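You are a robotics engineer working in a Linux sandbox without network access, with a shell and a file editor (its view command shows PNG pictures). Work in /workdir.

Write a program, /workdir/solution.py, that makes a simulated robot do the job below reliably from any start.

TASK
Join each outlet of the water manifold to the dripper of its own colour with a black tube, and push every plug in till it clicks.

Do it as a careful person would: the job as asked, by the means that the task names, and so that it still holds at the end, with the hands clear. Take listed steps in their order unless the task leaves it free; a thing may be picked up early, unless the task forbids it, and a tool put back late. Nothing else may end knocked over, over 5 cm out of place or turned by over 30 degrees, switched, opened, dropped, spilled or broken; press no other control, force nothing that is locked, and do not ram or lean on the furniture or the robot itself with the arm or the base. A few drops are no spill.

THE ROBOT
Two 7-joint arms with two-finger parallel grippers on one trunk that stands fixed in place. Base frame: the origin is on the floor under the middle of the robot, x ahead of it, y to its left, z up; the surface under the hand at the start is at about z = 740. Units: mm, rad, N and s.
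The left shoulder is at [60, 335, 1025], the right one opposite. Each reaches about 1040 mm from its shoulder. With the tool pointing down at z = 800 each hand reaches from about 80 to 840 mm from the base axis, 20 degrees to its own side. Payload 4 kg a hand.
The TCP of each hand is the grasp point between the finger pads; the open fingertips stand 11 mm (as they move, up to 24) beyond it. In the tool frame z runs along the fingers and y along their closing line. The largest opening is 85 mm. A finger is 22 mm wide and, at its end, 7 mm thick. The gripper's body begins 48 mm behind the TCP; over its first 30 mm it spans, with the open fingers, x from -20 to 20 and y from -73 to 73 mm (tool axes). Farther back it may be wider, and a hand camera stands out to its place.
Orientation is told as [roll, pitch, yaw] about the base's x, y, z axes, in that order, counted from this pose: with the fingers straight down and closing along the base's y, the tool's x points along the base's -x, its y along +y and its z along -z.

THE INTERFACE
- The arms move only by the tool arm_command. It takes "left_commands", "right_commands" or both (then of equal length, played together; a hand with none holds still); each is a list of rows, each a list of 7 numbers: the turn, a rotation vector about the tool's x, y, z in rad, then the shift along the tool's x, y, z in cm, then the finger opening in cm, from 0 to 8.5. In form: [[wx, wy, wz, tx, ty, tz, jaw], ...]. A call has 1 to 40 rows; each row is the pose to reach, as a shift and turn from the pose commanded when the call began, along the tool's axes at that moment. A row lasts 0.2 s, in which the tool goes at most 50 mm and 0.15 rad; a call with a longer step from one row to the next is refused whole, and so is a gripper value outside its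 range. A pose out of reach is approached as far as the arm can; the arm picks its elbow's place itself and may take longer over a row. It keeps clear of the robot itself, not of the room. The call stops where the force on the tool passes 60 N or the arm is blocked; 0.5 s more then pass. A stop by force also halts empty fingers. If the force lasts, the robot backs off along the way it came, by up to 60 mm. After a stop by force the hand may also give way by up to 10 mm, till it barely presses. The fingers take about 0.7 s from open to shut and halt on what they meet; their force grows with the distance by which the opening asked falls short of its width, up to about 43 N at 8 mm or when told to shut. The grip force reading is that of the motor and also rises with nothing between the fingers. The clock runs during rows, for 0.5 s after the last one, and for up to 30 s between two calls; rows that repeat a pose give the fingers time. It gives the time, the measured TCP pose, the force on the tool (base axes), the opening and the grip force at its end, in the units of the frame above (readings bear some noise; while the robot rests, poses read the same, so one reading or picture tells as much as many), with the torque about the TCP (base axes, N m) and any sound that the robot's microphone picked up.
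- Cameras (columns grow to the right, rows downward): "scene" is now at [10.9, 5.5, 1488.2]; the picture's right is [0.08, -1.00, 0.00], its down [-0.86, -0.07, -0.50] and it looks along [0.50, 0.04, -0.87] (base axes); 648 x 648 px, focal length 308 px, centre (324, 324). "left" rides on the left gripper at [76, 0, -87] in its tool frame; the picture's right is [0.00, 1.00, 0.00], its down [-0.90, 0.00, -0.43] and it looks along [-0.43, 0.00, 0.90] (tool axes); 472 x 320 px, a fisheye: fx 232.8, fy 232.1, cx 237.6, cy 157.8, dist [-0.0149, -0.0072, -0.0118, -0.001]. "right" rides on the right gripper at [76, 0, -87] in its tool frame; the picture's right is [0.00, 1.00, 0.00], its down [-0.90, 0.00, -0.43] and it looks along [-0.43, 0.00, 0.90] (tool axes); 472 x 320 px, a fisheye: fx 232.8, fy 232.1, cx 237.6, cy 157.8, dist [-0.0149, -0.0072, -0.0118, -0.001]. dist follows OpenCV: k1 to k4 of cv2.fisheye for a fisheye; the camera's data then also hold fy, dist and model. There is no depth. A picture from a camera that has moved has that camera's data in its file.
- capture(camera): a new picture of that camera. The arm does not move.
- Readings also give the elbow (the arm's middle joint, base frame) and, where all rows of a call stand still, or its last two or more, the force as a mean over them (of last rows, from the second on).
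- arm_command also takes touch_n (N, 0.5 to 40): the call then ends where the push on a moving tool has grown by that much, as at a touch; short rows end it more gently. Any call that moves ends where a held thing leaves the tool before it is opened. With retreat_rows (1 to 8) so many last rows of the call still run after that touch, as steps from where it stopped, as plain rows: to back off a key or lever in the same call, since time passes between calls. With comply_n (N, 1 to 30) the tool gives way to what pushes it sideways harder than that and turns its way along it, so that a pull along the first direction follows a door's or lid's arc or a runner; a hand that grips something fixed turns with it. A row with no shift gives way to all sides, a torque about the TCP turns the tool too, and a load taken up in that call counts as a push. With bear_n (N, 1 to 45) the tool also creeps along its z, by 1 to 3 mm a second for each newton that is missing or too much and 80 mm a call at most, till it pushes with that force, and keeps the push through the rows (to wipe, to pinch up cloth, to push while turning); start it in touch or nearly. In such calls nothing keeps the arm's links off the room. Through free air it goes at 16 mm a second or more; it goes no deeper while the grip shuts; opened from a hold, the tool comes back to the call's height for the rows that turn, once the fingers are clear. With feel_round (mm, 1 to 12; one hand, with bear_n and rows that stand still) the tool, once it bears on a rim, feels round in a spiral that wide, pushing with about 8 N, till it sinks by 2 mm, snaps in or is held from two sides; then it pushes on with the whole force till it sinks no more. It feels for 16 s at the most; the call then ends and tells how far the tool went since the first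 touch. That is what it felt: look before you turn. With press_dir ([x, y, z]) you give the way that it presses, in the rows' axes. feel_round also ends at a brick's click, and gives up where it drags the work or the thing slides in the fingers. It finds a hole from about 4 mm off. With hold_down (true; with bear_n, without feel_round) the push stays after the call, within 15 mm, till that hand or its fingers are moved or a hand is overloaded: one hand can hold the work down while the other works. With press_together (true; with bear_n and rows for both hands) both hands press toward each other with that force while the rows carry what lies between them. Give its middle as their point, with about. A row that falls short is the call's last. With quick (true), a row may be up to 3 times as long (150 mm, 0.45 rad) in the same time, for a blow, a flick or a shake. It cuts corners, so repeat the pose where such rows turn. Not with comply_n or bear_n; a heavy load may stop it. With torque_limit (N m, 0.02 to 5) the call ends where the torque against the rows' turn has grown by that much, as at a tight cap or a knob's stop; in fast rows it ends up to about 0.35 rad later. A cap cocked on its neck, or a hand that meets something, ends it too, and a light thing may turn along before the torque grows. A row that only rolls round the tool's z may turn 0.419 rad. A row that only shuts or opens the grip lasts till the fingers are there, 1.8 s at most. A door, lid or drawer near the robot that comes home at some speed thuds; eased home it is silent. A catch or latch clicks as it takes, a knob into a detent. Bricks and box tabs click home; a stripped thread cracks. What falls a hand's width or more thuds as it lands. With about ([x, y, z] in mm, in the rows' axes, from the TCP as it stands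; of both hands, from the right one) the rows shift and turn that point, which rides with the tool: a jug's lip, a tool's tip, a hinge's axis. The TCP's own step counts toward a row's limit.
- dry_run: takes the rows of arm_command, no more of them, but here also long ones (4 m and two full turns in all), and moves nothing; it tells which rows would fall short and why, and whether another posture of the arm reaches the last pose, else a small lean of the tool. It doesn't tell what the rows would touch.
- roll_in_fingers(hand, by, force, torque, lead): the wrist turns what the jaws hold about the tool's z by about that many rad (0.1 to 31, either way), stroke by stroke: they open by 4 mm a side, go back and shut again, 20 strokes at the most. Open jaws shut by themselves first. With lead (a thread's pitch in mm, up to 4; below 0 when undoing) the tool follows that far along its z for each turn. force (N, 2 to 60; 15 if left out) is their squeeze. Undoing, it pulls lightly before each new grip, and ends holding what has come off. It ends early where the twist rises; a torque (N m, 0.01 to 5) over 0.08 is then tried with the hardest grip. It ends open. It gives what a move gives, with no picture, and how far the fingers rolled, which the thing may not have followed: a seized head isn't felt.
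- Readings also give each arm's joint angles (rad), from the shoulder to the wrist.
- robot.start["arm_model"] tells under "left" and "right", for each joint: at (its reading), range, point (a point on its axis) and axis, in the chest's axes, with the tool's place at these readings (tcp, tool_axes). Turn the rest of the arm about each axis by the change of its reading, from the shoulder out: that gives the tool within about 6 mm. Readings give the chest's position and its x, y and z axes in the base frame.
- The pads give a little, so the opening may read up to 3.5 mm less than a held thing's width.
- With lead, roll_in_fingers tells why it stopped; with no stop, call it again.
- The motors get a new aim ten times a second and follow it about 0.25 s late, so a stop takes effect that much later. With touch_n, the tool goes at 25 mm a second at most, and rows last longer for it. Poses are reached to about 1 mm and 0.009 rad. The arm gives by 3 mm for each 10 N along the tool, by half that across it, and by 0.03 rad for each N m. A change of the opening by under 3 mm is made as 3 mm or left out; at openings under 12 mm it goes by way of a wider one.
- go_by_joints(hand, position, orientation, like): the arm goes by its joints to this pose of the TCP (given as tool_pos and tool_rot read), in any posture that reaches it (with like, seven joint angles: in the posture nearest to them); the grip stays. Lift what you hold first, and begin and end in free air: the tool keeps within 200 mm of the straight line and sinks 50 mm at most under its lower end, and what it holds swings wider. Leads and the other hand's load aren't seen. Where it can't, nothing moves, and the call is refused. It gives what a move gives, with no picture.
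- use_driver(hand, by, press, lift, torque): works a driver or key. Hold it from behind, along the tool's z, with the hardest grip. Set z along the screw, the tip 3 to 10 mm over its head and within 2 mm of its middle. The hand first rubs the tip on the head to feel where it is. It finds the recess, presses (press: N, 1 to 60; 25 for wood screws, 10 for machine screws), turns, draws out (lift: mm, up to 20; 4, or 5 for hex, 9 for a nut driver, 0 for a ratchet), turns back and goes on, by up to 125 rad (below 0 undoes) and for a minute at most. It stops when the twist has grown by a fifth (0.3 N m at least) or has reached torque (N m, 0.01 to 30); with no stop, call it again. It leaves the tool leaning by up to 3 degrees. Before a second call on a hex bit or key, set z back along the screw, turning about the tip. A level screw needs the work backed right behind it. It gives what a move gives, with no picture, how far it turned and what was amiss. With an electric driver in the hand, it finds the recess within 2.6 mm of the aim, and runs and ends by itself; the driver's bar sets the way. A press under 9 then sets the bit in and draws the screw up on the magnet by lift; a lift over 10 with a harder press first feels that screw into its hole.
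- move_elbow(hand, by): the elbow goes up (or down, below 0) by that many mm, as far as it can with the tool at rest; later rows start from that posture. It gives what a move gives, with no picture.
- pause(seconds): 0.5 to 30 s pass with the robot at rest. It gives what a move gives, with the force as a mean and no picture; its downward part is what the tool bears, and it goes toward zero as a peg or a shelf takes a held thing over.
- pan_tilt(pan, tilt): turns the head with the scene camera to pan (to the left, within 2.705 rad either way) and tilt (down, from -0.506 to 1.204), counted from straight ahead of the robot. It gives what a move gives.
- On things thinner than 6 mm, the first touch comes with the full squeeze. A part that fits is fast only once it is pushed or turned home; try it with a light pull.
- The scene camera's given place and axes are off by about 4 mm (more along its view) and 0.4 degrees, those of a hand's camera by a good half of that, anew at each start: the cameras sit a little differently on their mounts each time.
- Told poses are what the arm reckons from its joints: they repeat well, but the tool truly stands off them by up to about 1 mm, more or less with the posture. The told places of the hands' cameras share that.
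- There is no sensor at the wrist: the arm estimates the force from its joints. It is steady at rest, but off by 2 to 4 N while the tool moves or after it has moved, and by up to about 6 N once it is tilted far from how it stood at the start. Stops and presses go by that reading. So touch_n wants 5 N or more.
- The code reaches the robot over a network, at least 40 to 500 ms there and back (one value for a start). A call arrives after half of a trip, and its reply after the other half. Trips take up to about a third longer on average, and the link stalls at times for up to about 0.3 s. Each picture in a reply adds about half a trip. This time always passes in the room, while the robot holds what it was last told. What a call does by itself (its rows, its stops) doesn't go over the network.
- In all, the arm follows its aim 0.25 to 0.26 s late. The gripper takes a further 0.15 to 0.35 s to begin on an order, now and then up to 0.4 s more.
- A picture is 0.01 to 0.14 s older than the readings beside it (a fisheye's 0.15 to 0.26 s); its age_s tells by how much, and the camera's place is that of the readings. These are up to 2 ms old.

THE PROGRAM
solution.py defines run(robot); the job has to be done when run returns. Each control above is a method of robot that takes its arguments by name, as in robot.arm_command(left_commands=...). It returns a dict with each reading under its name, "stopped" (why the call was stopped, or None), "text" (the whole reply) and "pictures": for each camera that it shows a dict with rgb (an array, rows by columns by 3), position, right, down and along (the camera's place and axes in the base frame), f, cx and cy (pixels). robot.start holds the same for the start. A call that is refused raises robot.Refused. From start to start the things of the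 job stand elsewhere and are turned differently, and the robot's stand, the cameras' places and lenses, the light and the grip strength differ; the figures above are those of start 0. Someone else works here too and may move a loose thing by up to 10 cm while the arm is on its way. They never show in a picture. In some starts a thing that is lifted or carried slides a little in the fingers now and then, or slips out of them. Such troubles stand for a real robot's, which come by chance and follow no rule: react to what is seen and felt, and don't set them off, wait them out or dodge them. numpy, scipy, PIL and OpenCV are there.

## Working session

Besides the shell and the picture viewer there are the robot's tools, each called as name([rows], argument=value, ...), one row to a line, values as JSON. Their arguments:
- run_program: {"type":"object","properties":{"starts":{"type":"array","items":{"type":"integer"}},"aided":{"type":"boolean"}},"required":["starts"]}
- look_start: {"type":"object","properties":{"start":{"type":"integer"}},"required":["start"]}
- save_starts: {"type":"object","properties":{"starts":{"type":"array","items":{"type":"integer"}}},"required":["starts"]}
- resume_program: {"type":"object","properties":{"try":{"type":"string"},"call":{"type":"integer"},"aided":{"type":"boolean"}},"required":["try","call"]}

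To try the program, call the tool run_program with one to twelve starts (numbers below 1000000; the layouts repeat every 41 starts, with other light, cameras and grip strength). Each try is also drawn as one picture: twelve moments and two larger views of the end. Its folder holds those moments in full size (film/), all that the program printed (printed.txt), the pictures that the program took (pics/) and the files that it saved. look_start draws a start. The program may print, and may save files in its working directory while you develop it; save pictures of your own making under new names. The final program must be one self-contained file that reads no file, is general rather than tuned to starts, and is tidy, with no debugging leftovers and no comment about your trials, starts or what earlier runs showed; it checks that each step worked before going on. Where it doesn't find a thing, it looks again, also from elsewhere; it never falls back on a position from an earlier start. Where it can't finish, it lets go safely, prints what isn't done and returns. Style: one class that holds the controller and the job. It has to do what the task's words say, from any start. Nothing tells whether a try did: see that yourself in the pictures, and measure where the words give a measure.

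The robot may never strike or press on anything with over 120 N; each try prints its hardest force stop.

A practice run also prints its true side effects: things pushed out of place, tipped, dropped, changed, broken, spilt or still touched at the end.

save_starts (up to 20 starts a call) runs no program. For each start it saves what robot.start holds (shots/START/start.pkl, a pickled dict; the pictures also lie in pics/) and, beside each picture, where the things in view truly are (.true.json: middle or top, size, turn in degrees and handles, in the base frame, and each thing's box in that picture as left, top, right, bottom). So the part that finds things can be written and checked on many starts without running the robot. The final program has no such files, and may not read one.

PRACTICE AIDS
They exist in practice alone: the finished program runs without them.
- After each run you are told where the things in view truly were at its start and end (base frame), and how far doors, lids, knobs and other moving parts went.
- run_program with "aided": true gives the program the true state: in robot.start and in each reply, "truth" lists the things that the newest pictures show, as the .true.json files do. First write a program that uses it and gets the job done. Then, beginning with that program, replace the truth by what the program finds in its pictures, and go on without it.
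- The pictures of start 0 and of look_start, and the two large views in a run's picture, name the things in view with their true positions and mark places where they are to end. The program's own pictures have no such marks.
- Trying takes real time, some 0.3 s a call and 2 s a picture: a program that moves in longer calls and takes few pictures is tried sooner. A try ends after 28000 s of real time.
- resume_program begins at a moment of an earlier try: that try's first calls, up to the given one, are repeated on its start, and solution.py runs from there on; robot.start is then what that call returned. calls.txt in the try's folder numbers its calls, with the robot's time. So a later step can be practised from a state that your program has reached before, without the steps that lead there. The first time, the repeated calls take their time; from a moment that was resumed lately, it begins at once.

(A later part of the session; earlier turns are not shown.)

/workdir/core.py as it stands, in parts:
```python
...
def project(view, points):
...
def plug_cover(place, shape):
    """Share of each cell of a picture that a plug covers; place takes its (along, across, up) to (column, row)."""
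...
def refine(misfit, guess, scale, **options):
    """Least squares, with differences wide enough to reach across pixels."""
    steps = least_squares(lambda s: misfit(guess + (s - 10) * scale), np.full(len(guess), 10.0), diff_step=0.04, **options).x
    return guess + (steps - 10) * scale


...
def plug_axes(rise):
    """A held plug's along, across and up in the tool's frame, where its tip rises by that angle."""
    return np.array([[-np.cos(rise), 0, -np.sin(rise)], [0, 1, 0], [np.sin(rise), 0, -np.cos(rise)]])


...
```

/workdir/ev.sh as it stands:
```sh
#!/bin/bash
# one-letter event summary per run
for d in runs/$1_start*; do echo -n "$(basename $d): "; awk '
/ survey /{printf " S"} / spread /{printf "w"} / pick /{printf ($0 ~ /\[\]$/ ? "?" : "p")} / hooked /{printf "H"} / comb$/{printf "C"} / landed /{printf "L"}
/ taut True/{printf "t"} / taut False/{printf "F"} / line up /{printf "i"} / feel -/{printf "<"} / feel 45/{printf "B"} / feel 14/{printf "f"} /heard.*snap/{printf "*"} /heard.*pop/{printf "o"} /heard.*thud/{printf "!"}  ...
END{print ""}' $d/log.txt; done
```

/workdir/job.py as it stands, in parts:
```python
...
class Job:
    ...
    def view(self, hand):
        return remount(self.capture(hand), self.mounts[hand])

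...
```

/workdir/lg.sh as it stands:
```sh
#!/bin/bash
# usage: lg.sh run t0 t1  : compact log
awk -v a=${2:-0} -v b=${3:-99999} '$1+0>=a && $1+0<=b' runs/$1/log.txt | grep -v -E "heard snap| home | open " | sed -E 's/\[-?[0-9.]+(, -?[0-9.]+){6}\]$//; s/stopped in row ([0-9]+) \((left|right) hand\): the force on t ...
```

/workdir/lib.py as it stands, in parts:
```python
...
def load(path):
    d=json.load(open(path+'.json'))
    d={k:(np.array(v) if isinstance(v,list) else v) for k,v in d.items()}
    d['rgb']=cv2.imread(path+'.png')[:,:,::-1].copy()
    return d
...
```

```bash
cd /workdir && ./ev.sh 029; ./lg.sh 029_start24 740 1100 190 | head -120
```

```text
029_start14:  SpLpti*i* SpLpti*i* SpLpti*i* SpLptiB<<if<DLpti*i* SpLpti*i* SpLpti*i*
029_start18:  SpLpti*i* SpLpti*i* SpLpti*i* SpLpti*i* Sp SpLpti*i* SwD S? SwD S? Sp SwD S? S? SwHHD SwLpDLpti*i*
029_start24:  SpHLpti*i* SpLpti*i* SpLpti*i* SpLpti*i* SpLpti*i* SpLptiB<B<B<<DLpti*i*
029_start3:  SpLLLLCLLLCLLpti*i* SpLpti*i* SpLpti*i* SpLpti*i* SpLpti*i* SpLpti*i*
029_start4:  SpLpti*i* SpLLLpti*iB<<DUio<HHD! S? SpLpti*iiiUio<DLpti*iiiUio<DLpti*iiiD! SpHLpti*i* SpLpti*i* SpLpti*i* Sp S? SwLLD SpLpti*i*Uio<HLpti*i*
029_start6:  SpLpti*i* SpLpti*i* SpLpti*i* SpLpti*Bi* SpLpti*i* SpLpti*i*
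029_start8:  SpLpti*i* SpLpti*Ui<oDLpti<DLpti*iB<* SpLpti*i* SpLpti*i* Sp S? Sp S? S? S? SwLpDLpti*i* SwLLD SpLpti*i* O
029_start9:  SpLpti*i* SpLpti*i* SpLpti*i* SpLLLLCLLpti*i* Sp!Lpti*i* SpLpti*i*
 748.4 state [] ['left'] []
 753.2 spot [315.57,130.0] 72.65 curl 30.0
 765.9 landed [([354.88,150.31,5.39],294,0.0,0.6)]
 770.4 pick right [354.88,150.31,5.39] [[1.01,0.01,0.0]]
 774.9   grasp [-0.45,-0.61,-0.3,0.0,0.01,-0.0] 15.6 [0.1,0.0,1.6]
 782.4   short right [286.67,51.1,920.09,0.0,0.0,-1.57] [0.33,8.8,0.41,0.0,0.0,0.0] touch@22[0.4,1.4,0.1] 
 782.4   taut True 374.0 [0.4,1.4,0.1] [-1.5,-3.5,-0.7]
 783.8 state [] ['left','right'] []
 786.7   gauge right [-4.75,0.0,18.44] 0.03 15.3
 786.7   gauge left [-5.38,0.0,21.06] -0.13 6.8
 786.7 line up right (0,5) [472.14,-149.0,792.19,0.2,0.03,0.0]
 796.6   push 3 [2.06,0.09,0.61,0.0,0.0,0.0] [-3.0,-0.8,-0.1] 15.6
 797.7   push 7 [3.86,0.09,-0.09,0.0,0.01,0.0] [-6.6,-1.1,0.2] 15.6
 798.9   push 11 [5.66,0.49,-0.49,-0.01,0.0,-0.0] [-11.8,-1.2,1.2] 15.6
 800.1   push 15 [6.66,0.09,-0.19,0.0,0.01,0.0] [-15.7,-0.1,1.0] 15.6
 801.2   push 19 [7.36,-0.01,-0.69,-0.0,0.01,0.01] [-21.2,-1.0,2.9] 15.6
 802.4   push 23 [8.76,0.09,-0.49,0.0,0.01,0.0] [-25.9,-1.1,3.3] 15.6
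 803.5   push 27 [9.26,0.29,-0.59,-0.01,0.01,0.0] [-30.4,-1.5,2.5] 15.6
 804.7   push 31 [10.16,-0.01,-0.49,0.0,0.01,0.0] [-34.7,-2.2,2.1] 15.6
 805.9   push 35 [10.76,-0.01,-0.49,0.0,0.0,0.01] [-40.5,-2.1,1.4] 15.2
 807.0   push 39 [11.06,-0.01,-0.39,-0.0,0.02,0.01] [-45.4,-3.0,1.6] 15.2
 808.2   push 43 [10.96,0.19,-0.39,0.0,0.02,-0.01] [-46.4,-4.3,1.2] 15.2
 809.4   push 47 [11.06,0.29,-0.29,0.0,0.02,-0.01] [-47.2,-3.9,0.7] 15.2
 811.5   feel 45 [10.86,0.19,-0.49,0.0,0.01,-0.01] [-46.3,-4.0,-0.1] None
 813.7   feel 2 [9.16,0.19,-1.19,0.01,-0.06,-0.0] [-1.0,6.1,-10.5] None
 815.8   feel -10 [7.66,0.19,-0.89,0.01,-0.07,-0.01] [10.7,7.1,-14.6] None
 820.7   push 3 [1.18,-1.38,5.07,-0.01,-0.01,0.0] [2.6,3.3,-0.5] 14.8
 821.9   push 7 [1.38,-1.18,5.07,-0.01,0.0,0.0] [-5.2,-0.4,6.8] 14.8
 823.0   push 11 [1.68,-1.08,4.37,-0.01,0.01,0.0] [-11.5,-2.0,8.7] 14.8
 824.2   push 15 [1.78,-1.08,4.17,-0.0,0.01,0.0] [-18.2,-3.0,10.4] 14.8
 825.3   push 19 [1.98,-0.88,3.57,0.0,0.01,-0.0] [-24.1,-3.1,10.0] 14.8
 826.5   push 23 [3.08,-0.68,2.67,-0.0,0.02,0.0] [-28.4,-3.1,8.9] 14.8
 827.7   push 27 [4.68,-0.68,2.17,0.0,0.02,0.0] [-32.5,-3.4,8.1] 14.8
 828.8   push 31 [7.08,-0.38,1.67,-0.0,0.01,-0.0] [-33.5,-1.3,4.4] 14.8
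 830.0   push 35 [9.48,-0.18,1.37,0.0,0.01,-0.0] [-35.8,-2.0,5.1] 14.8
 831.1   push 39 [10.48,0.02,1.07,-0.01,0.01,0.0] [-40.7,-3.6,5.3] 14.8
 832.3   push 43 [10.78,-0.08,1.17,-0.0,0.01,-0.0] [-43.5,-3.5,4.1] 14.8
 833.5   push 47 [10.88,-0.08,1.17,0.0,0.02,-0.01] [-45.4,-4.3,4.5] 14.8
 835.6   feel 45 [10.88,-0.08,1.17,0.0,0.02,-0.01] [-45.4,-4.6,4.3] None
 837.8   feel 2 [9.58,0.02,0.57,0.01,-0.05,-0.01] [-1.1,2.0,-0.5] None
 840.0   feel -10 [9.08,-0.08,0.57,0.01,-0.07,-0.01] [10.3,4.8,-3.5] None
 845.0   push 3 [0.98,-0.98,3.67,0.0,-0.0,-0.0] [3.3,0.0,-0.1] 14.8
 846.1   push 7 [1.08,-1.08,3.87,-0.01,0.0,0.0] [-1.8,-1.1,5.0] 14.8
 847.3   push 11 [1.08,-0.98,3.67,-0.0,0.0,0.0] [-8.7,-3.2,8.6] 14.8
 848.5   push 15 [1.28,-0.98,3.77,-0.0,0.01,0.0] [-15.4,-4.0,9.0] 14.8
 849.6   push 19 [1.58,-0.98,3.77,-0.0,0.02,0.0] [-21.4,-5.1,11.0] 14.8
 850.8   push 23 [1.88,-0.68,3.17,0.0,0.02,0.0] [-28.0,-4.3,10.2] 14.8
 852.0   push 27 [3.18,-0.68,2.87,-0.01,0.01,0.0] [-31.3,-3.2,7.6] 14.8
 853.1   push 31 [5.58,-0.58,1.97,-0.0,0.01,0.0] [-34.2,-2.4,6.2] 14.8
 854.3   push 35 [7.78,-0.38,1.57,0.0,0.01,-0.0] [-35.1,-3.1,5.5] 14.8
 855.5   push 39 [10.28,-0.28,1.17,0.0,0.01,0.0] [-36.5,-4.1,4.2] 14.8
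 856.6   push 43 [10.58,-0.28,1.17,0.0,0.01,0.0] [-42.0,-4.8,6.4] 14.8
 857.8   push 47 [10.78,-0.18,1.27,0.0,0.01,-0.0] [-44.8,-5.1,5.1] 14.8
 859.9   feel 45 [11.08,-0.28,1.27,-0.0,0.01,-0.0] [-44.2,-5.6,4.7] None
 862.1   feel 2 [9.88,-0.18,0.87,0.0,-0.04,-0.0] [-2.0,1.8,-0.3] None
 864.3   feel -10 [2.48,-0.88,3.67,0.01,-0.06,-0.01] [-0.7,0.4,-1.8] None
 868.9   push 3 [3.08,-0.08,-0.03,0.0,-0.0,-0.0] [-0.9,-0.4,-1.3] 3.6
 871.1   feel -10 [-7.62,0.62,3.67,0.01,-0.01,-0.0] [8.8,0.0,5.8] None
 874.2   short right [463.9,-148.9,920.0,0.21,-0.03,-0.0] [-2.1,-2.1,-13.4,-0.01,0.02,-0.01] None [18.3,-0.1,-14.8] 
 876.9   short right [364.57,-199.19,900.0,0.0,0.35,-1.57] [93.33,46.49,9.1,0.26,-0.14,0.59] stopped in row 11 (right hand): the arm was blocked; the commanded pose is  [20.1,3.1,-11.7] 
 876.9   short left [364.57,60.81,900.0,0.0,0.35,1.57] [32.03,-1.01,7.7,-0.14,-0.19,-0.51] stopped in row 11 (right hand): the arm was blocked; the commanded pose is  [-1.5,1.4,-1.8] 
 876.9   gauge left [-5.35,0.0,21.09] -0.11 41.58
 879.2   short right [364.57,-199.19,900.0,0.0,0.35,-2.0] [98.53,41.59,14.7,0.27,0.06,0.37] stopped in row 8 (right hand): the arm was blocked; the commanded pose is n [22.8,5.2,-16.7] 
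 879.2   short left [364.57,60.81,900.0,0.0,0.35,2.0] [14.03,-0.31,2.9,-0.06,-0.08,-0.39] stopped in row 8 (right hand): the arm was blocked; the commanded pose is n [-2.1,0.1,-0.3] 
 879.2   gauge left [-5.33,0.0,21.1] -0.09 15.88
 879.2 state [] ['left'] ['right']
 879.2 put down right [463.1,-157.6,914.7,0.27,0.41,-1.63] 3.6
 880.3   short left [340.57,60.5,902.9,-0.06,0.27,1.61] [29.63,0.0,0.2,-0.0,0.0,0.0] stopped in row 3 (right hand): the force on the tool passed its limit at 82 [-1.9,-1.3,-1.1] 
 880.3   short right [340.57,-157.6,914.7,0.27,0.41,-1.63] [118.93,2.0,-0.9,0.06,0.03,-0.02] stopped in row 3 (right hand): the force on the tool passed its limit at 82 [26.2,6.5,-19.9] 
 884.7   short right [459.5,-155.6,785.0,0.33,0.44,-1.65] [-3.3,-1.1,52.3,0.02,-0.0,0.0] touch@3 [3.7,-0.4,0.1] 
 887.5 state [] ['left'] []
 909.8 spot [315.57,150.0] 71.87 curl 68.18
 922.2 landed [([304.22,114.46,5.0],340,0.0,0.5)]
 927.3 pick right [304.22,114.46,5.0] [[1.59,0.48,0.01]]
 932.0   grasp [-0.02,0.39,-0.3,0.0,-0.0,0.0] 15.2 [-0.3,-0.6,0.7]
 939.3   short right [276.53,65.09,920.27,-0.0,0.0,-1.57] [0.17,9.91,1.13,0.0,0.0,0.0] touch@22[-0.2,2.3,-0.4] 
 939.3   taut True 374.4 [-0.2,2.3,-0.4] [-1.4,-1.4,-0.1]
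 940.7 state [] ['left','right'] []
 944.4   gauge right [-5.04,-0.0,18.66] -0.0 9.63
 944.4   gauge left [-5.32,0.0,21.11] -0.13 5.7
 944.4 line up right (0,5) [471.37,-149.02,792.28,0.2,-0.0,0.0]
 955.2   push 3 [2.23,-0.39,-0.18,0.0,0.01,-0.0] [-2.9,-0.6,-1.1] 15.2
 956.4   push 7 [4.13,0.11,-0.68,-0.0,0.01,0.0] [-9.1,-1.7,0.8] 15.2
 957.6   push 11 [5.93,0.11,-0.48,-0.0,0.01,0.0] [-11.2,-1.4,0.3] 15.2
 958.7   push 15 [6.93,-0.09,-0.28,0.0,0.01,0.01] [-15.7,-2.5,1.1] 15.2
 959.9   push 19 [7.43,0.01,-0.38,-0.0,0.01,0.0] [-21.5,-1.9,2.7] 15.2
 961.0   push 23 [8.33,0.11,-0.28,-0.0,0.01,0.0] [-26.8,-1.8,3.4] 15.2
 962.2   push 27 [9.93,0.11,-0.58,-0.0,0.01,-0.0] [-29.9,-3.2,3.0] 15.2
 963.4   push 31 [10.53,0.21,-0.58,-0.0,0.0,0.0] [-33.6,-1.5,0.5] 15.2
 968.1 state ['right'] ['left'] []
 976.0   gauge left [-5.63,0.0,20.88] -0.12 9.7
 977.5 line up left (1,3) [537.98,6.81,864.03,0.0,-0.12,0.0]
 986.3   push 3 [1.92,-0.52,0.17,-0.01,0.0,-0.0] [-5.4,-0.1,-1.1] 14.8
 987.5   push 7 [2.92,0.08,-0.33,0.0,0.01,-0.01] [-8.9,1.4,0.5] 14.8
 988.7   push 11 [5.02,0.28,-0.33,0.0,0.01,0.0] [-14.0,2.6,1.7] 14.8
 989.8   push 15 [6.02,0.48,-0.33,-0.0,0.01,-0.0] [-19.2,3.0,1.6] 14.8
 991.0   push 19 [7.72,0.08,-0.23,0.0,0.01,-0.0] [-22.3,3.8,1.6] 14.8
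 992.1   push 23 [10.82,0.18,-0.43,0.0,-0.0,0.0] [-21.4,2.5,2.0] 14.8
 996.0 state ['left','right'] [] []
```

```bash
cd /workdir && cat t_gauge2.py; cat gv.py; cat pt.py
```

```text
import pickle,sys
from lib import *
from multiprocessing import Pool
exec(open('core.py').read())
D=pickle.load(open('gauge2.pkl','rb'))+pickle.load(open('gauge.pkl','rb'))
def held2(view, middle, hi, span, mode):
    corner = np.round(project(view, middle)).astype(int) - [8, 38]
    light = view["rgb"][corner[1]:corner[1] + 76, corner[0]:corner[0] + 17].mean(2)
    bare = np.interp(np.arange(76), [15, 56], [np.percentile(light[:15], 90), np.percentile(light[56:], 90)])
    dark = np.clip((hi-light / (bare[:, None] + 1))/span,0,1)
    slide = np.cross(middle - view["eye"], [0, 1, 0]) / np.linalg.norm(middle - view["eye"]) if mode==0 else np.array([1.,0,0])
    def misfit(x):
        centre = middle + x[0] * slide + [0, x[1], 0]
        cover = plug_cover(lambda rims: project(view, rims @ plug_axes(x[2]) + centre) - corner, dark.shape)
        return (dark - cv2.GaussianBlur(cover, (0, 0), 0.7)).ravel()
    guesses = np.array(list(itertools.product(range(-10, 8), [0], np.arange(-0.7, 0.75, 0.1))))
    x = refine(misfit, min(guesses, key=lambda guess: (misfit(guess) ** 2).sum()), [1, 1, 0.1])
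    return middle + x[0] * slide, x[2], (misfit(x) ** 2).sum()
CFG=[(0.92,0.3,1),(0.85,0.3,1),(0.8,0.25,1),(0.75,0.2,1),(0.7,0.2,1)]
def f(d):
    s,t,h,seq=d; out=[]
    for cfg in CFG:
        acc=0;r=[]
        for v in seq[:4]:
            acc=np.maximum(acc,v['rgb']); m,rise,q=held2(dict(v,rgb=acc),np.array([-5,0,18.7]),*cfg); r.append((m[0],rise,q))
        out.append(r)
    return s,t,h,out
if __name__=='__main__':
    R=Pool(8).map(f,D); pickle.dump(R,open('g2res.pkl','wb'))
    for k,cfg in enumerate(CFG):
        A=np.array([r[3][k][0] for r in R]); L=np.array([r[3][k][-1] for r in R])
        print(cfg,'first: misfit pct',np.percentile(A[:,2],[25,50,75,90]).round(1),'last',np.percentile(L[:,2],[25,50,75,90]).round(1),'rise pct',np.percentile(L[:,1],[5,25,50,75,95]).round(2),'x',np.percentile(L[:,0],[5,25,50,75,95]).round(1),'n>0.1',(A[:,1]>0.1).sum(),(L[:,1]>0.1).sum(),len(R))
"""gv.py RUN t0 t1 [RUN t0 t1 ...] : crops of hand pictures"""
import sys,glob
from lib import *
a=sys.argv[1:]; ims=[]
for r,t0,t1 in zip(a[::3],a[1::3],a[2::3]):
    d='runs/'+r
    T=[float(l.split()[1]) for l in open(d+'/calls.txt') if 'capture' in l]
    fs=sorted([f for f in glob.glob(d+'/pics/*.png') if not f.split('/')[-1].startswith('000')],key=lambda f:int(f.split('/')[-1].split('_')[0]))
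    T=T[-len(fs):]
    for t,f in zip(T,fs):
        if float(t0)<=t<=float(t1) and 'scene' not in f:
            im=cv2.imread(f)[110:270,178:298]
            im=cv2.resize(np.clip(255*(im/255.)**0.7,0,255).astype(np.uint8),None,fx=2.2,fy=2.2,interpolation=cv2.INTER_CUBIC)
            cv2.putText(im,f'{r[9:]} {t} '+f.split('_')[-1][0],(3,14),0,.5,(0,255,255)); ims.append(im)
print(len(ims)); cv2.imwrite('v/m.png',mont(ims[:21],min(7,len(ims))))
"""pt.py RUN t0 t1 [scene|hand|all] [cols] : montage of the pictures taken between two times"""
import sys,glob
from lib import *
d='runs/'+sys.argv[1]; t0,t1=map(float,sys.argv[2:4]); kind=sys.argv[4] if len(sys.argv)>4 else 'all'
T=[float(l.split()[1]) for l in open(d+'/calls.txt') if 'capture' in l]
N=[int(l.split()[0]) for l in open(d+'/calls.txt') if 'capture' in l]
fs=sorted([f for f in glob.glob(d+'/pics/*.png') if not f.split('/')[-1].startswith('000')],key=lambda f:int(f.split('/')[-1].split('_')[0]))
T,N=T[-len(fs):],N[-len(fs):]
ims=[]
for t,n,f in zip(T,N,fs):
    if not t0<=t<=t1: continue
    sc='scene' in f
    if (kind=='scene' and not sc) or (kind=='hand' and sc): continue
    im=cv2.imread(f)
    if sc: im=cv2.resize(im[170:420,140:509],(472,320),interpolation=cv2.INTER_CUBIC)
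    cv2.putText(im,f'{t} c{n} '+f.split('/')[-1][:-4],(3,14),0,.5,(0,255,255)); ims.append(im)
print(len(ims))
cv2.imwrite('v/m.png',mont(ims[:16],min(int(sys.argv[5]) if len(sys.argv)>5 else 4,len(ims))))
```

```bash
cd /workdir && python3 pt.py 029_start24 860 1000 all 4; grep -n "" runs/029_start24/calls.txt | awk '$2>780 && $2<800' | cut -c1-120
```

```text
13
366:366 782.4 s arm_command
367:367 783.8 s arm_command
368:368 786.7 s arm_command
369:369 786.7 s capture
370:370 786.9 s capture
371:371 790.9 s arm_command
372:372 792.5 s arm_command
373:373 795.0 s arm_command
374:374 796.6 s arm_command
375:375 797.7 s arm_command
376:376 798.9 s arm_command
```

View /workdir/v/m.png

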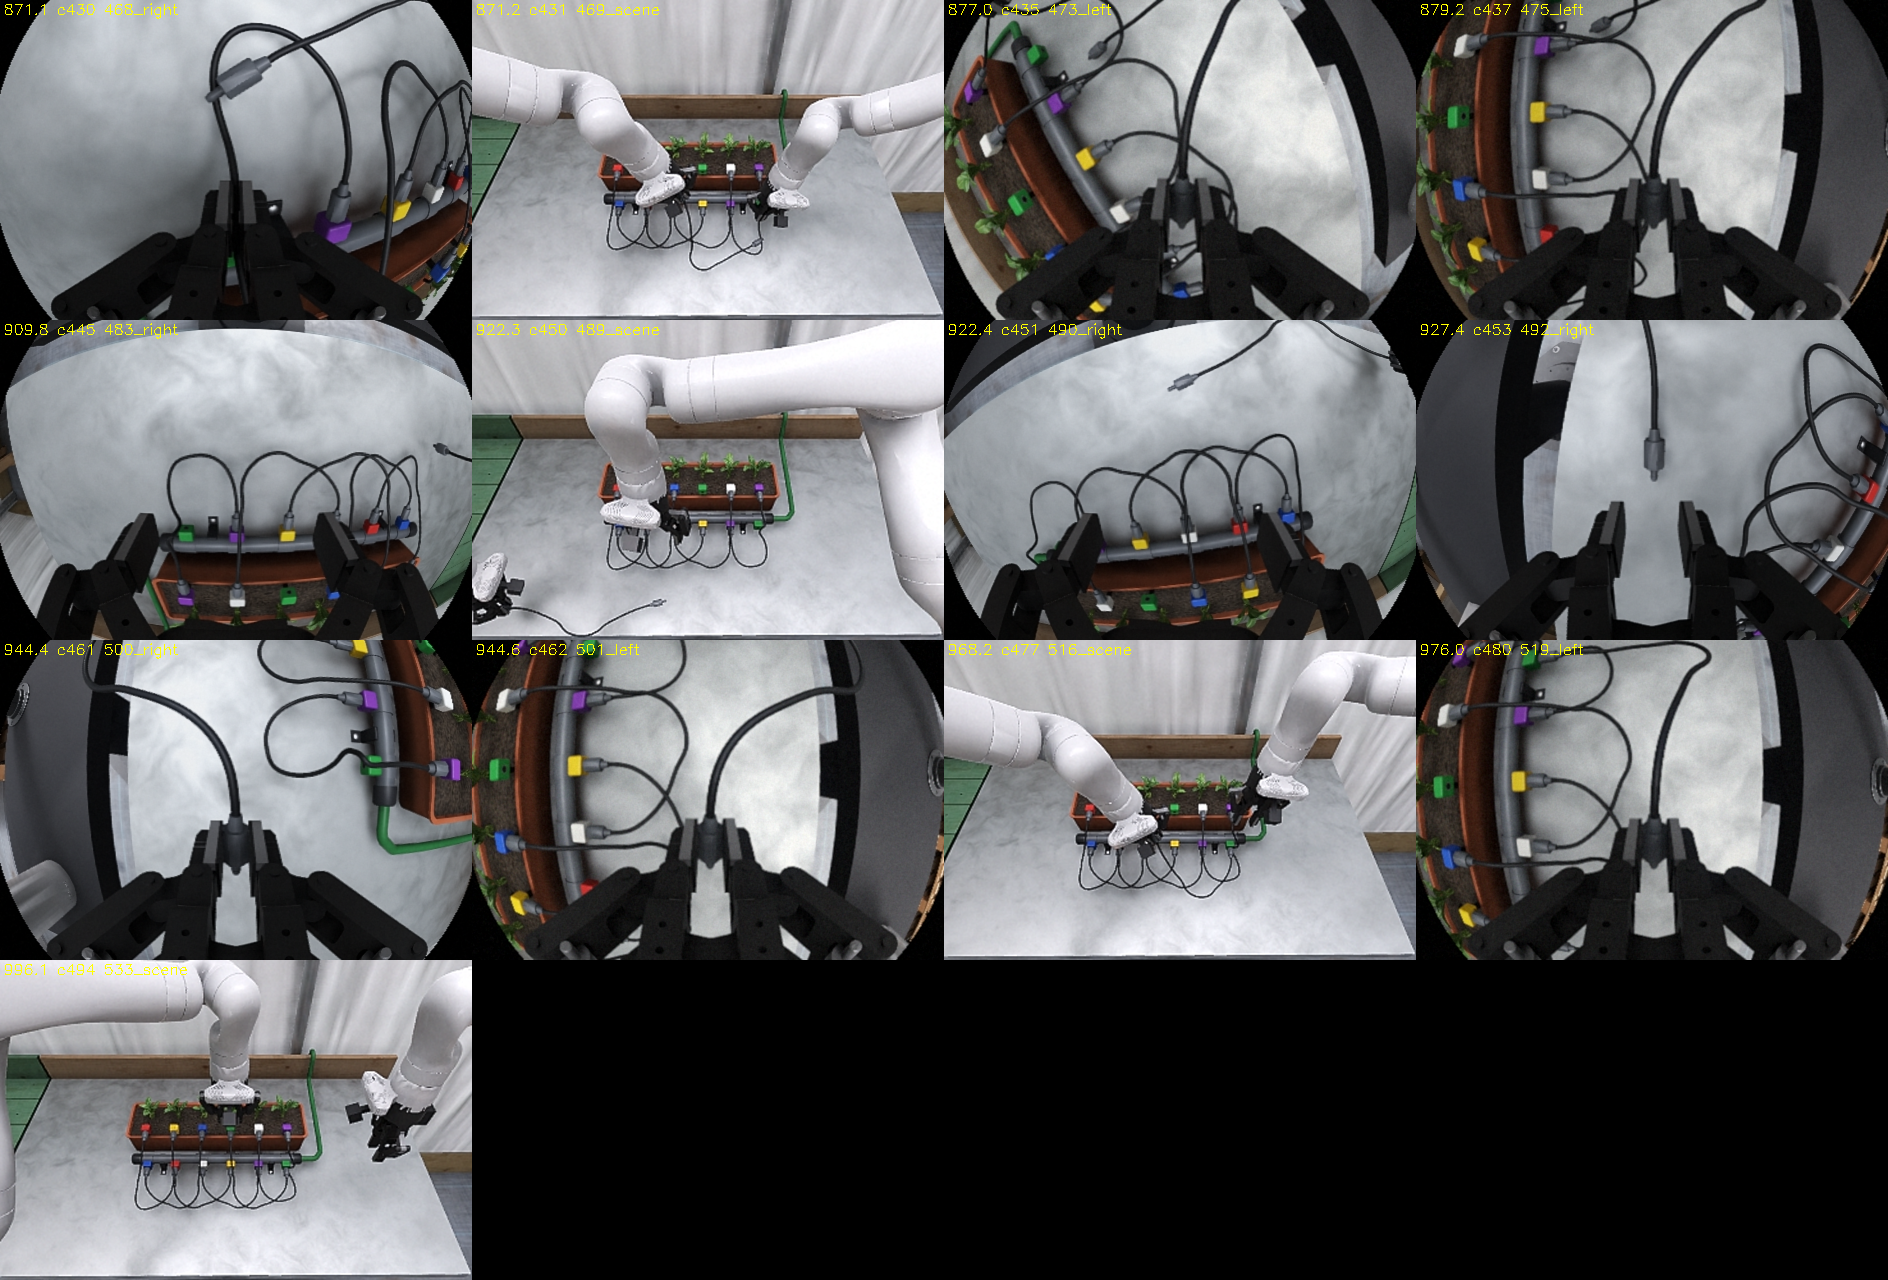

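```bash
cd /workdir && awk '$1+0>=500 && $1+0<=540' runs/029_start6/log.txt | cut -c1-150; echo; ./lg.sh 029_start4 355 400 150; echo;  ./lg.sh 029_start14 505 560 150
```

```text
 502.1   grasp [-0.47, -0.61, -0.2, -0.0, 0.0, 0.0] 14.8 [0.7, -3.8, 0.9]
 510.1   short left [284.9, -49.84, 919.91, 0.0, 0.0, 1.57] [0.1, -12.06, 1.89, -0.0, 0.0, -0.0] stopped in row 22 (left hand): the force on the tool 
 510.1   taut True 369.9 [0.2, -4.8, -0.5] [0.4, 3.6, 0.1]
 511.6 state [] ['left', 'right'] []
 513.1   gauge left [-8.96, 0.0, 15.89] -0.06 22.51
 513.1   gauge right [-4.84, -0.0, 20.96] -0.08 21.57
 513.1 line up left (0, 4) [465.81, -216.3, 789.0, -0.2, -0.06, -0.0]
 523.4   push 3 [0.19, -0.37, 0.9, 0.0, 0.0, -0.0] [-4.2, -0.9, 0.9] 14.8
 524.6   push 7 [0.49, -0.27, 0.7, 0.0, 0.01, -0.0] [-10.2, 1.8, 4.1] 14.8
 525.9   push 11 [0.49, -0.37, 0.6, 0.0, 0.0, 0.0] [-14.0, 2.9, 3.9] 14.8
 527.1   push 15 [0.59, -0.17, 0.7, 0.0, 0.01, -0.0] [-17.6, 2.8, 3.9] 14.8
 528.4   push 19 [4.59, 0.73, 0.1, 0.0, 0.0, -0.0] [-16.0, 1.9, 2.5] 14.8
 529.6   push 23 [5.49, 0.33, 0.2, 0.0, 0.01, -0.0] [-20.4, 4.5, 3.1] 14.8
 530.8   push 27 [6.09, 0.33, -0.3, 0.0, 0.01, 0.0] [-24.7, 6.0, 3.6] 14.8
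 532.0   push 31 [6.19, 0.33, -0.4, 0.01, 0.01, -0.0] [-28.3, 5.4, 3.1] 14.8
 533.2   push 35 [7.29, 0.33, -0.3, -0.0, 0.01, -0.0] [-31.2, 5.7, 1.2] 14.8
 534.5   push 39 [9.09, -0.17, -0.7, 0.0, 0.0, -0.0] [-35.3, 5.2, -0.5] 14.8
 535.7   push 43 [10.29, 0.13, -0.8, -0.0, 0.01, -0.0] [-37.3, 4.8, 0.4] 14.8
 536.9   push 47 [11.49, 0.23, -0.7, -0.0, 0.01, -0.0] [-38.6, 4.7, -0.4] 14.8
 539.6 heard snap
 539.6   feel 45 [19.39, 0.53, 0.6, -0.0, 0.03, 0.01] [-1.4, 0.5, 3.4] stopped in row 8 (left hand): the arm was blocked (hand on something outside); 

 361.8   gauge left [-5.69,0.0,18.84] -0.33 20.36
 363.8 line up left (1,1) [584.37,59.06,860.02,0.0,-0.33,-0.0]
 373.9   push 3 [2.93,-0.34,0.48,0.0,-0.0,-0.0] [-0.8,0.1,2.5] 14.8
 375.4   push 7 [5.23,-0.34,0.28,-0.0,0.01,-0.0] [-6.2,-1.3,0.7] 14.8
 376.7   push 11 [7.33,0.26,-0.02,0.0,0.01,0.0] [-10.4,3.1,2.3] 14.8
 378.1   push 15 [7.93,-0.04,-0.32,0.0,0.0,-0.0] [-14.9,3.5,2.6] 14.8
 379.4   push 19 [8.93,0.06,-0.32,0.0,0.01,-0.0] [-20.6,2.9,4.2] 14.8
 380.8   push 23 [9.73,0.16,-0.52,0.0,0.01,0.0] [-24.9,3.6,5.2] 14.8
 382.2   push 27 [9.83,0.16,-0.42,0.0,0.01,-0.0] [-31.2,4.7,4.6] 14.8
 383.5   push 31 [9.93,0.16,-0.42,0.0,0.01,-0.0] [-38.2,5.2,4.6] 14.8
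 384.9   push 35 [9.93,0.16,-0.42,-0.0,0.01,0.0] [-43.0,5.2,5.3] 14.8
 386.3   push 39 [10.13,0.16,-0.32,-0.01,0.02,0.01] [-44.1,7.1,4.9] 14.8
 387.6   push 43 [10.23,0.16,-0.42,-0.01,0.02,0.01] [-44.9,7.5,4.1] 14.8
 389.0   push 47 [10.33,-0.14,-0.42,-0.01,0.02,0.01] [-45.4,9.8,3.6] 14.8
 391.4   feel 45 [10.33,-0.14,-0.42,-0.01,0.02,0.02] [-45.1,9.8,3.7] None
 393.7   feel 2 [10.13,0.96,-2.22,-0.0,-0.05,-0.02] [-0.7,-9.6,-13.4] None
 396.1   feel -10 [10.03,1.06,-2.42,-0.01,-0.06,-0.02] [10.5,-12.7,-16.2] None

 505.5   short right [494.5,-29.59,920.12,-0.0,0.0,-1.57] [-1.4,8.09,0.18,0.01,0.0,0.0] touch@22[-0.3,4.9,0.1] 
 505.5   taut True 373.1 [-0.3,4.9,0.1] [0.9,-1.2,0.0]
 506.9 state [] ['left','right'] []
 508.3   gauge right [-4.79,-0.0,20.48] -0.13 12.38
 508.3   gauge left [-6.31,0.0,20.66] -0.13 7.29
 508.3 line up right (0,1) [619.39,202.32,792.44,0.36,-0.13,-0.0]
 518.8   push 3 [0.31,0.69,0.56,0.0,0.01,-0.0] [-2.1,0.5,-2.8] 15.7
 520.0   push 7 [1.11,0.79,-0.94,-0.0,0.01,0.0] [-7.3,-1.8,-0.4] 15.7
 521.2   push 11 [2.01,0.39,-1.34,-0.0,0.01,0.0] [-11.2,-4.4,0.2] 15.7
 522.4   push 15 [4.41,0.19,-1.54,0.0,0.0,0.0] [-13.3,-4.1,0.6] 15.7
 523.6   push 19 [5.11,0.39,-1.44,0.0,0.01,0.0] [-17.4,-4.5,1.3] 15.7
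 524.8   push 23 [5.61,0.09,-1.34,-0.0,0.01,0.0] [-22.0,-4.6,1.2] 15.7
 526.0   push 27 [6.11,0.19,-1.84,-0.0,0.01,0.0] [-24.9,-4.7,0.7] 15.7
 527.2   push 31 [7.51,0.69,-3.14,-0.0,0.01,0.0] [-27.6,-3.7,-0.2] 15.1
 528.4   push 35 [7.91,0.79,-3.34,-0.0,0.01,0.0] [-30.2,-3.0,-0.2] 15.1
 529.6   push 39 [8.41,0.99,-3.44,-0.0,0.01,0.0] [-32.6,-0.9,1.2] 15.1
 531.2   short right [670.39,195.01,801.71,0.37,-0.19,-0.01] [-34.09,8.29,-12.51,-0.02,0.08,0.01] stopped in row 3 (right hand): the arm was blocked; 
 531.2   push 43 [8.91,0.99,-3.24,-0.01,0.02,0.0] [-2.4,2.0,0.3] 14.8
 535.3   short right [674.39,194.81,803.4,0.38,-0.2,-0.01] [-38.19,8.19,-14.5,-0.02,0.08,0.01] stopped in row 15 (right hand): the arm was blocked; th
 535.3   push 47 [8.81,0.69,-3.54,-0.0,0.01,0.0] [-1.8,1.7,0.2] 14.8
 537.5   feel 45 [11.71,1.59,-3.54,-0.04,0.08,0.01] [-35.6,-2.1,11.9] None
 539.7   feel 2 [10.71,1.19,-4.64,-0.0,0.01,0.01] [-2.5,0.5,2.4] None
 541.9   feel -10 [10.31,1.09,-4.74,0.0,-0.01,0.01] [10.8,6.8,-1.8] None
 546.8   push 3 [-3.27,0.34,-1.55,-0.0,0.01,-0.0] [3.1,0.8,-0.9] 14.8
 549.0   feel -10 [-3.37,0.34,-1.75,0.0,-0.0,-0.0] [10.5,4.1,-0.9] None
 557.0   gauge right [-8.24,0.0,16.07] -0.12 64.44
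 557.0   gauge left [-6.41,0.0,20.59] -0.13 8.6
 558.9   gauge right [-8.22,0.0,16.08] -0.13 64.42
```

```bash
cd /workdir && cat > t_gauge3.py <<'E'
import pickle,sys
from lib import *
from multiprocessing import Pool
exec(open('core.py').read())
D=pickle.load(open('gauge2.pkl','rb'))+pickle.load(open('gauge.pkl','rb'))
BASE=PLUG_PARTS
def held2(view, middle, hi, span, stub, rad):
    global PLUG_PARTS
    PLUG_PARTS=((stub,-20.5,2.3,2.3),)+BASE[1:]
    corner = np.round(project(view, middle)).astype(int) - [8, 38]
    light = view["rgb"][corner[1]:corner[1] + 76, corner[0]:corner[0] + 17].mean(2)
    bare = np.interp(np.arange(76), [15, 56], [np.percentile(light[:15], 90), np.percentile(light[56:], 90)])
    dark = np.clip((hi-light / (bare[:, None] + 1))/span,0,1)
    slide = np.array([1.,0,0])
    def misfit(x):
        centre = middle + x[0] * slide + [0, x[1], 0]
        cover = plug_cover(lambda rims: project(view, rims @ plug_axes(x[2]) + centre) - corner, dark.shape)
        return (dark - cv2.GaussianBlur(cover, (0, 0), rad)).ravel()
    guesses = np.array(list(itertools.product(range(-10, 8), [0], np.arange(-0.7, 0.75, 0.1))))
    x = refine(misfit, min(guesses, key=lambda guess: (misfit(guess) ** 2).sum()), [1, 1, 0.1])
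    return middle + x[0] * slide, x[2], (misfit(x) ** 2).sum()
CFG=[(0.8,0.25,-30,0.7),(0.8,0.25,-45,0.7),(0.85,0.3,-45,0.7),(0.85,0.25,-45,0.7)]
def f(d):
    s,t,h,seq=d; out=[]
    for cfg in CFG:
        acc=0;r=[]
        for v in seq[:4]:
            acc=np.maximum(acc,v['rgb']); m,rise,q=held2(dict(v,rgb=acc),np.array([-5,0,18.7]),*cfg); r.append((m[0],rise,q))
        out.append(r)
    return s,t,h,out
if __name__=='__main__':
    R=Pool(8).map(f,D); pickle.dump(R,open('g3res.pkl','wb'))
    for k,cfg in enumerate(CFG):
        A=np.array([r[3][k][0] for r in R]); L=np.array([r[3][k][-1] for r in R])
        print(cfg,'first: misfit pct',np.percentile(A[:,2],[25,50,75,90]).round(1),'last',np.percentile(L[:,2],[25,50,75,90,97]).round(1),'rise pct',np.percentile(L[:,1],[5,25,50,75,95]).round(2),'x',np.percentile(L[:,0],[5,25,50,75,95]).round(1),'n>0.1',(A[:,1]>0.1).sum(),(L[:,1]>0.1).sum(),len(R))
    for r in R:
        L=[r[3][k][-1] for k in (0,1)]
        if abs(L[0][1]-L[1][1])>0.06 or L[1][2]>35 or L[1][1]>0.1 or L[1][0]<-10: print(r[0],r[1],r[2],len(r[3][0]),np.round(L,2).tolist())
E
time python3 t_gauge3.py
```

```text
(0.8, 0.25, -30, 0.7) first: misfit pct [ 9.2 11.2 30.8 54.4] last [ 9.  10.3 13.6 21.1 38.2] rise pct [-0.32 -0.09 -0.04 -0.02  0.11] x [-7.  -5.2 -4.6 -4.1 -2.9] n>0.1 39 20 340
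(0.8, 0.25, -45, 0.7) first: misfit pct [ 9.2 11.2 30.3 49.4] last [ 8.9 10.3 12.7 17.7 27. ] rise pct [-0.38 -0.09 -0.05 -0.02  0.11] x [-7.  -5.2 -4.6 -4.  -2.9] n>0.1 39 19 340
(0.85, 0.3, -45, 0.7) first: misfit pct [ 7.9  9.9 29.1 48.6] last [ 7.4  9.3 11.7 16.6 25.6] rise pct [-0.38 -0.08 -0.03 -0.01  0.12] x [-7.  -5.2 -4.6 -4.  -2.9] n>0.1 40 19 340
(0.85, 0.25, -45, 0.7) first: misfit pct [ 8.3 10.8 28.9 50.1] last [ 8.1  9.9 12.5 17.7 25.4] rise pct [-0.37 -0.07 -0.03 -0.    0.13] x [-7.  -5.2 -4.6 -4.  -2.9] n>0.1 46 23 340
14 557.0 right 4 [[-10.25, -0.11, 77.18], [-12.98, -0.28, 36.68]]
14 588.8 right 1 [[-15.45, 0.41, 25.3], [-16.01, 0.31, 18.53]]
24 268.0 right 2 [[-4.31, 0.17, 29.87], [-4.31, 0.17, 29.87]]
4 123.3 right 2 [[-6.94, 0.13, 6.52], [-6.95, 0.13, 6.54]]
4 329.5 left 1 [[-5.43, -0.34, 27.23], [-6.57, -0.45, 11.39]]
4 361.8 left 1 [[-5.24, -0.33, 23.93], [-6.36, -0.43, 12.27]]
6 513.1 left 1 [[-10.6, -0.04, 25.64], [-10.76, -0.05, 24.26]]
8 377.8 right 4 [[-10.86, -0.03, 61.06], [-12.64, -0.18, 37.13]]
8 405.5 right 4 [[-15.0, 0.4, 65.17], [-16.43, 0.06, 35.74]]
9 641.1 right 1 [[-5.43, 0.16, 9.68], [-5.43, 0.16, 9.68]]
9 669.5 right 1 [[-5.58, 0.15, 11.07], [-5.58, 0.15, 11.07]]
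19 1095.6 left 1 [[-5.03, 0.16, 11.63], [-5.02, 0.16, 11.65]]
24 356.8 left 4 [[-5.94, -0.31, 30.93], [-6.83, -0.38, 15.24]]
24 372.8 left 4 [[-5.91, -0.31, 29.7], [-6.92, -0.38, 12.06]]
24 388.8 left 4 [[-5.91, -0.31, 26.66], [-6.83, -0.38, 10.99]]
24 453.5 left 4 [[-5.55, -0.32, 35.2], [-6.74, -0.43, 15.1]]
24 469.6 left 4 [[-5.66, -0.32, 32.92], [-6.76, -0.42, 14.47]]
24 485.7 left 4 [[-5.58, -0.32, 33.25], [-6.73, -0.42, 13.37]]
24 549.4 left 4 [[-5.34, -0.33, 43.9], [-6.85, -0.47, 11.6]]
24 565.2 left 4 [[-5.45, -0.33, 38.37], [-6.82, -0.46, 9.91]]
24 581.2 left 4 [[-5.24, -0.33, 40.33], [-6.78, -0.47, 11.76]]
24 644.6 left 4 [[-5.5, -0.33, 41.89], [-6.82, -0.46, 14.88]]
24 661.5 left 4 [[-5.5, -0.33, 36.4], [-6.84, -0.45, 12.7]]
24 677.4 left 4 [[-5.51, -0.33, 37.12], [-6.79, -0.45, 11.35]]
24 740.8 left 4 [[-5.59, -0.33, 42.85], [-6.8, -0.44, 18.92]]
24 756.6 left 4 [[-5.66, -0.32, 34.55], [-6.8, -0.43, 12.91]]
24 772.4 left 4 [[-5.68, -0.32, 55.19], [-6.72, -0.42, 34.77]]
24 1595.9 right 1 [[-5.13, 0.15, 10.08], [-5.13, 0.15, 10.04]]
27 127.9 right 4 [[-6.84, 0.1, 26.78], [-6.84, 0.1, 26.78]]
27 269.9 right 1 [[-3.6, -0.06, 39.86], [-3.6, -0.06, 39.92]]
27 880.5 right 3 [[-3.21, 0.07, 95.68], [-3.21, 0.07, 95.68]]
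27 1362.6 left 1 [[-6.04, 0.17, 8.77], [-6.04, 0.17, 8.77]]
27 1394.3 right 1 [[-4.92, 0.11, 11.34], [-4.92, 0.11, 11.34]]
3 748.6 left 1 [[-2.8, 0.12, 14.51], [-2.8, 0.12, 14.51]]
3 786.1 left 1 [[-2.85, 0.13, 14.17], [-2.85, 0.13, 14.17]]
3 840.8 left 1 [[-2.77, 0.1, 12.71], [-2.77, 0.1, 12.7]]
4 968.1 right 1 [[-6.13, 0.14, 6.34], [-6.13, 0.14, 6.32]]
4 1211.5 left 1 [[-6.34, 0.12, 13.41], [-6.38, 0.12, 13.44]]
9 914.7 left 1 [[-4.49, 0.12, 10.21], [-4.5, 0.12, 10.23]]
9 962.6 left 1 [[-4.63, 0.18, 17.0], [-4.63, 0.18, 17.0]]
9 1008.4 left 1 [[-5.15, 0.23, 23.45], [-5.15, 0.23, 23.45]]
9 1161.5 right 1 [[-7.04, 0.26, 19.43], [-7.05, 0.26, 19.35]]
real	1m21.945s
user	2m38.857s
sys	0m0.651s
```

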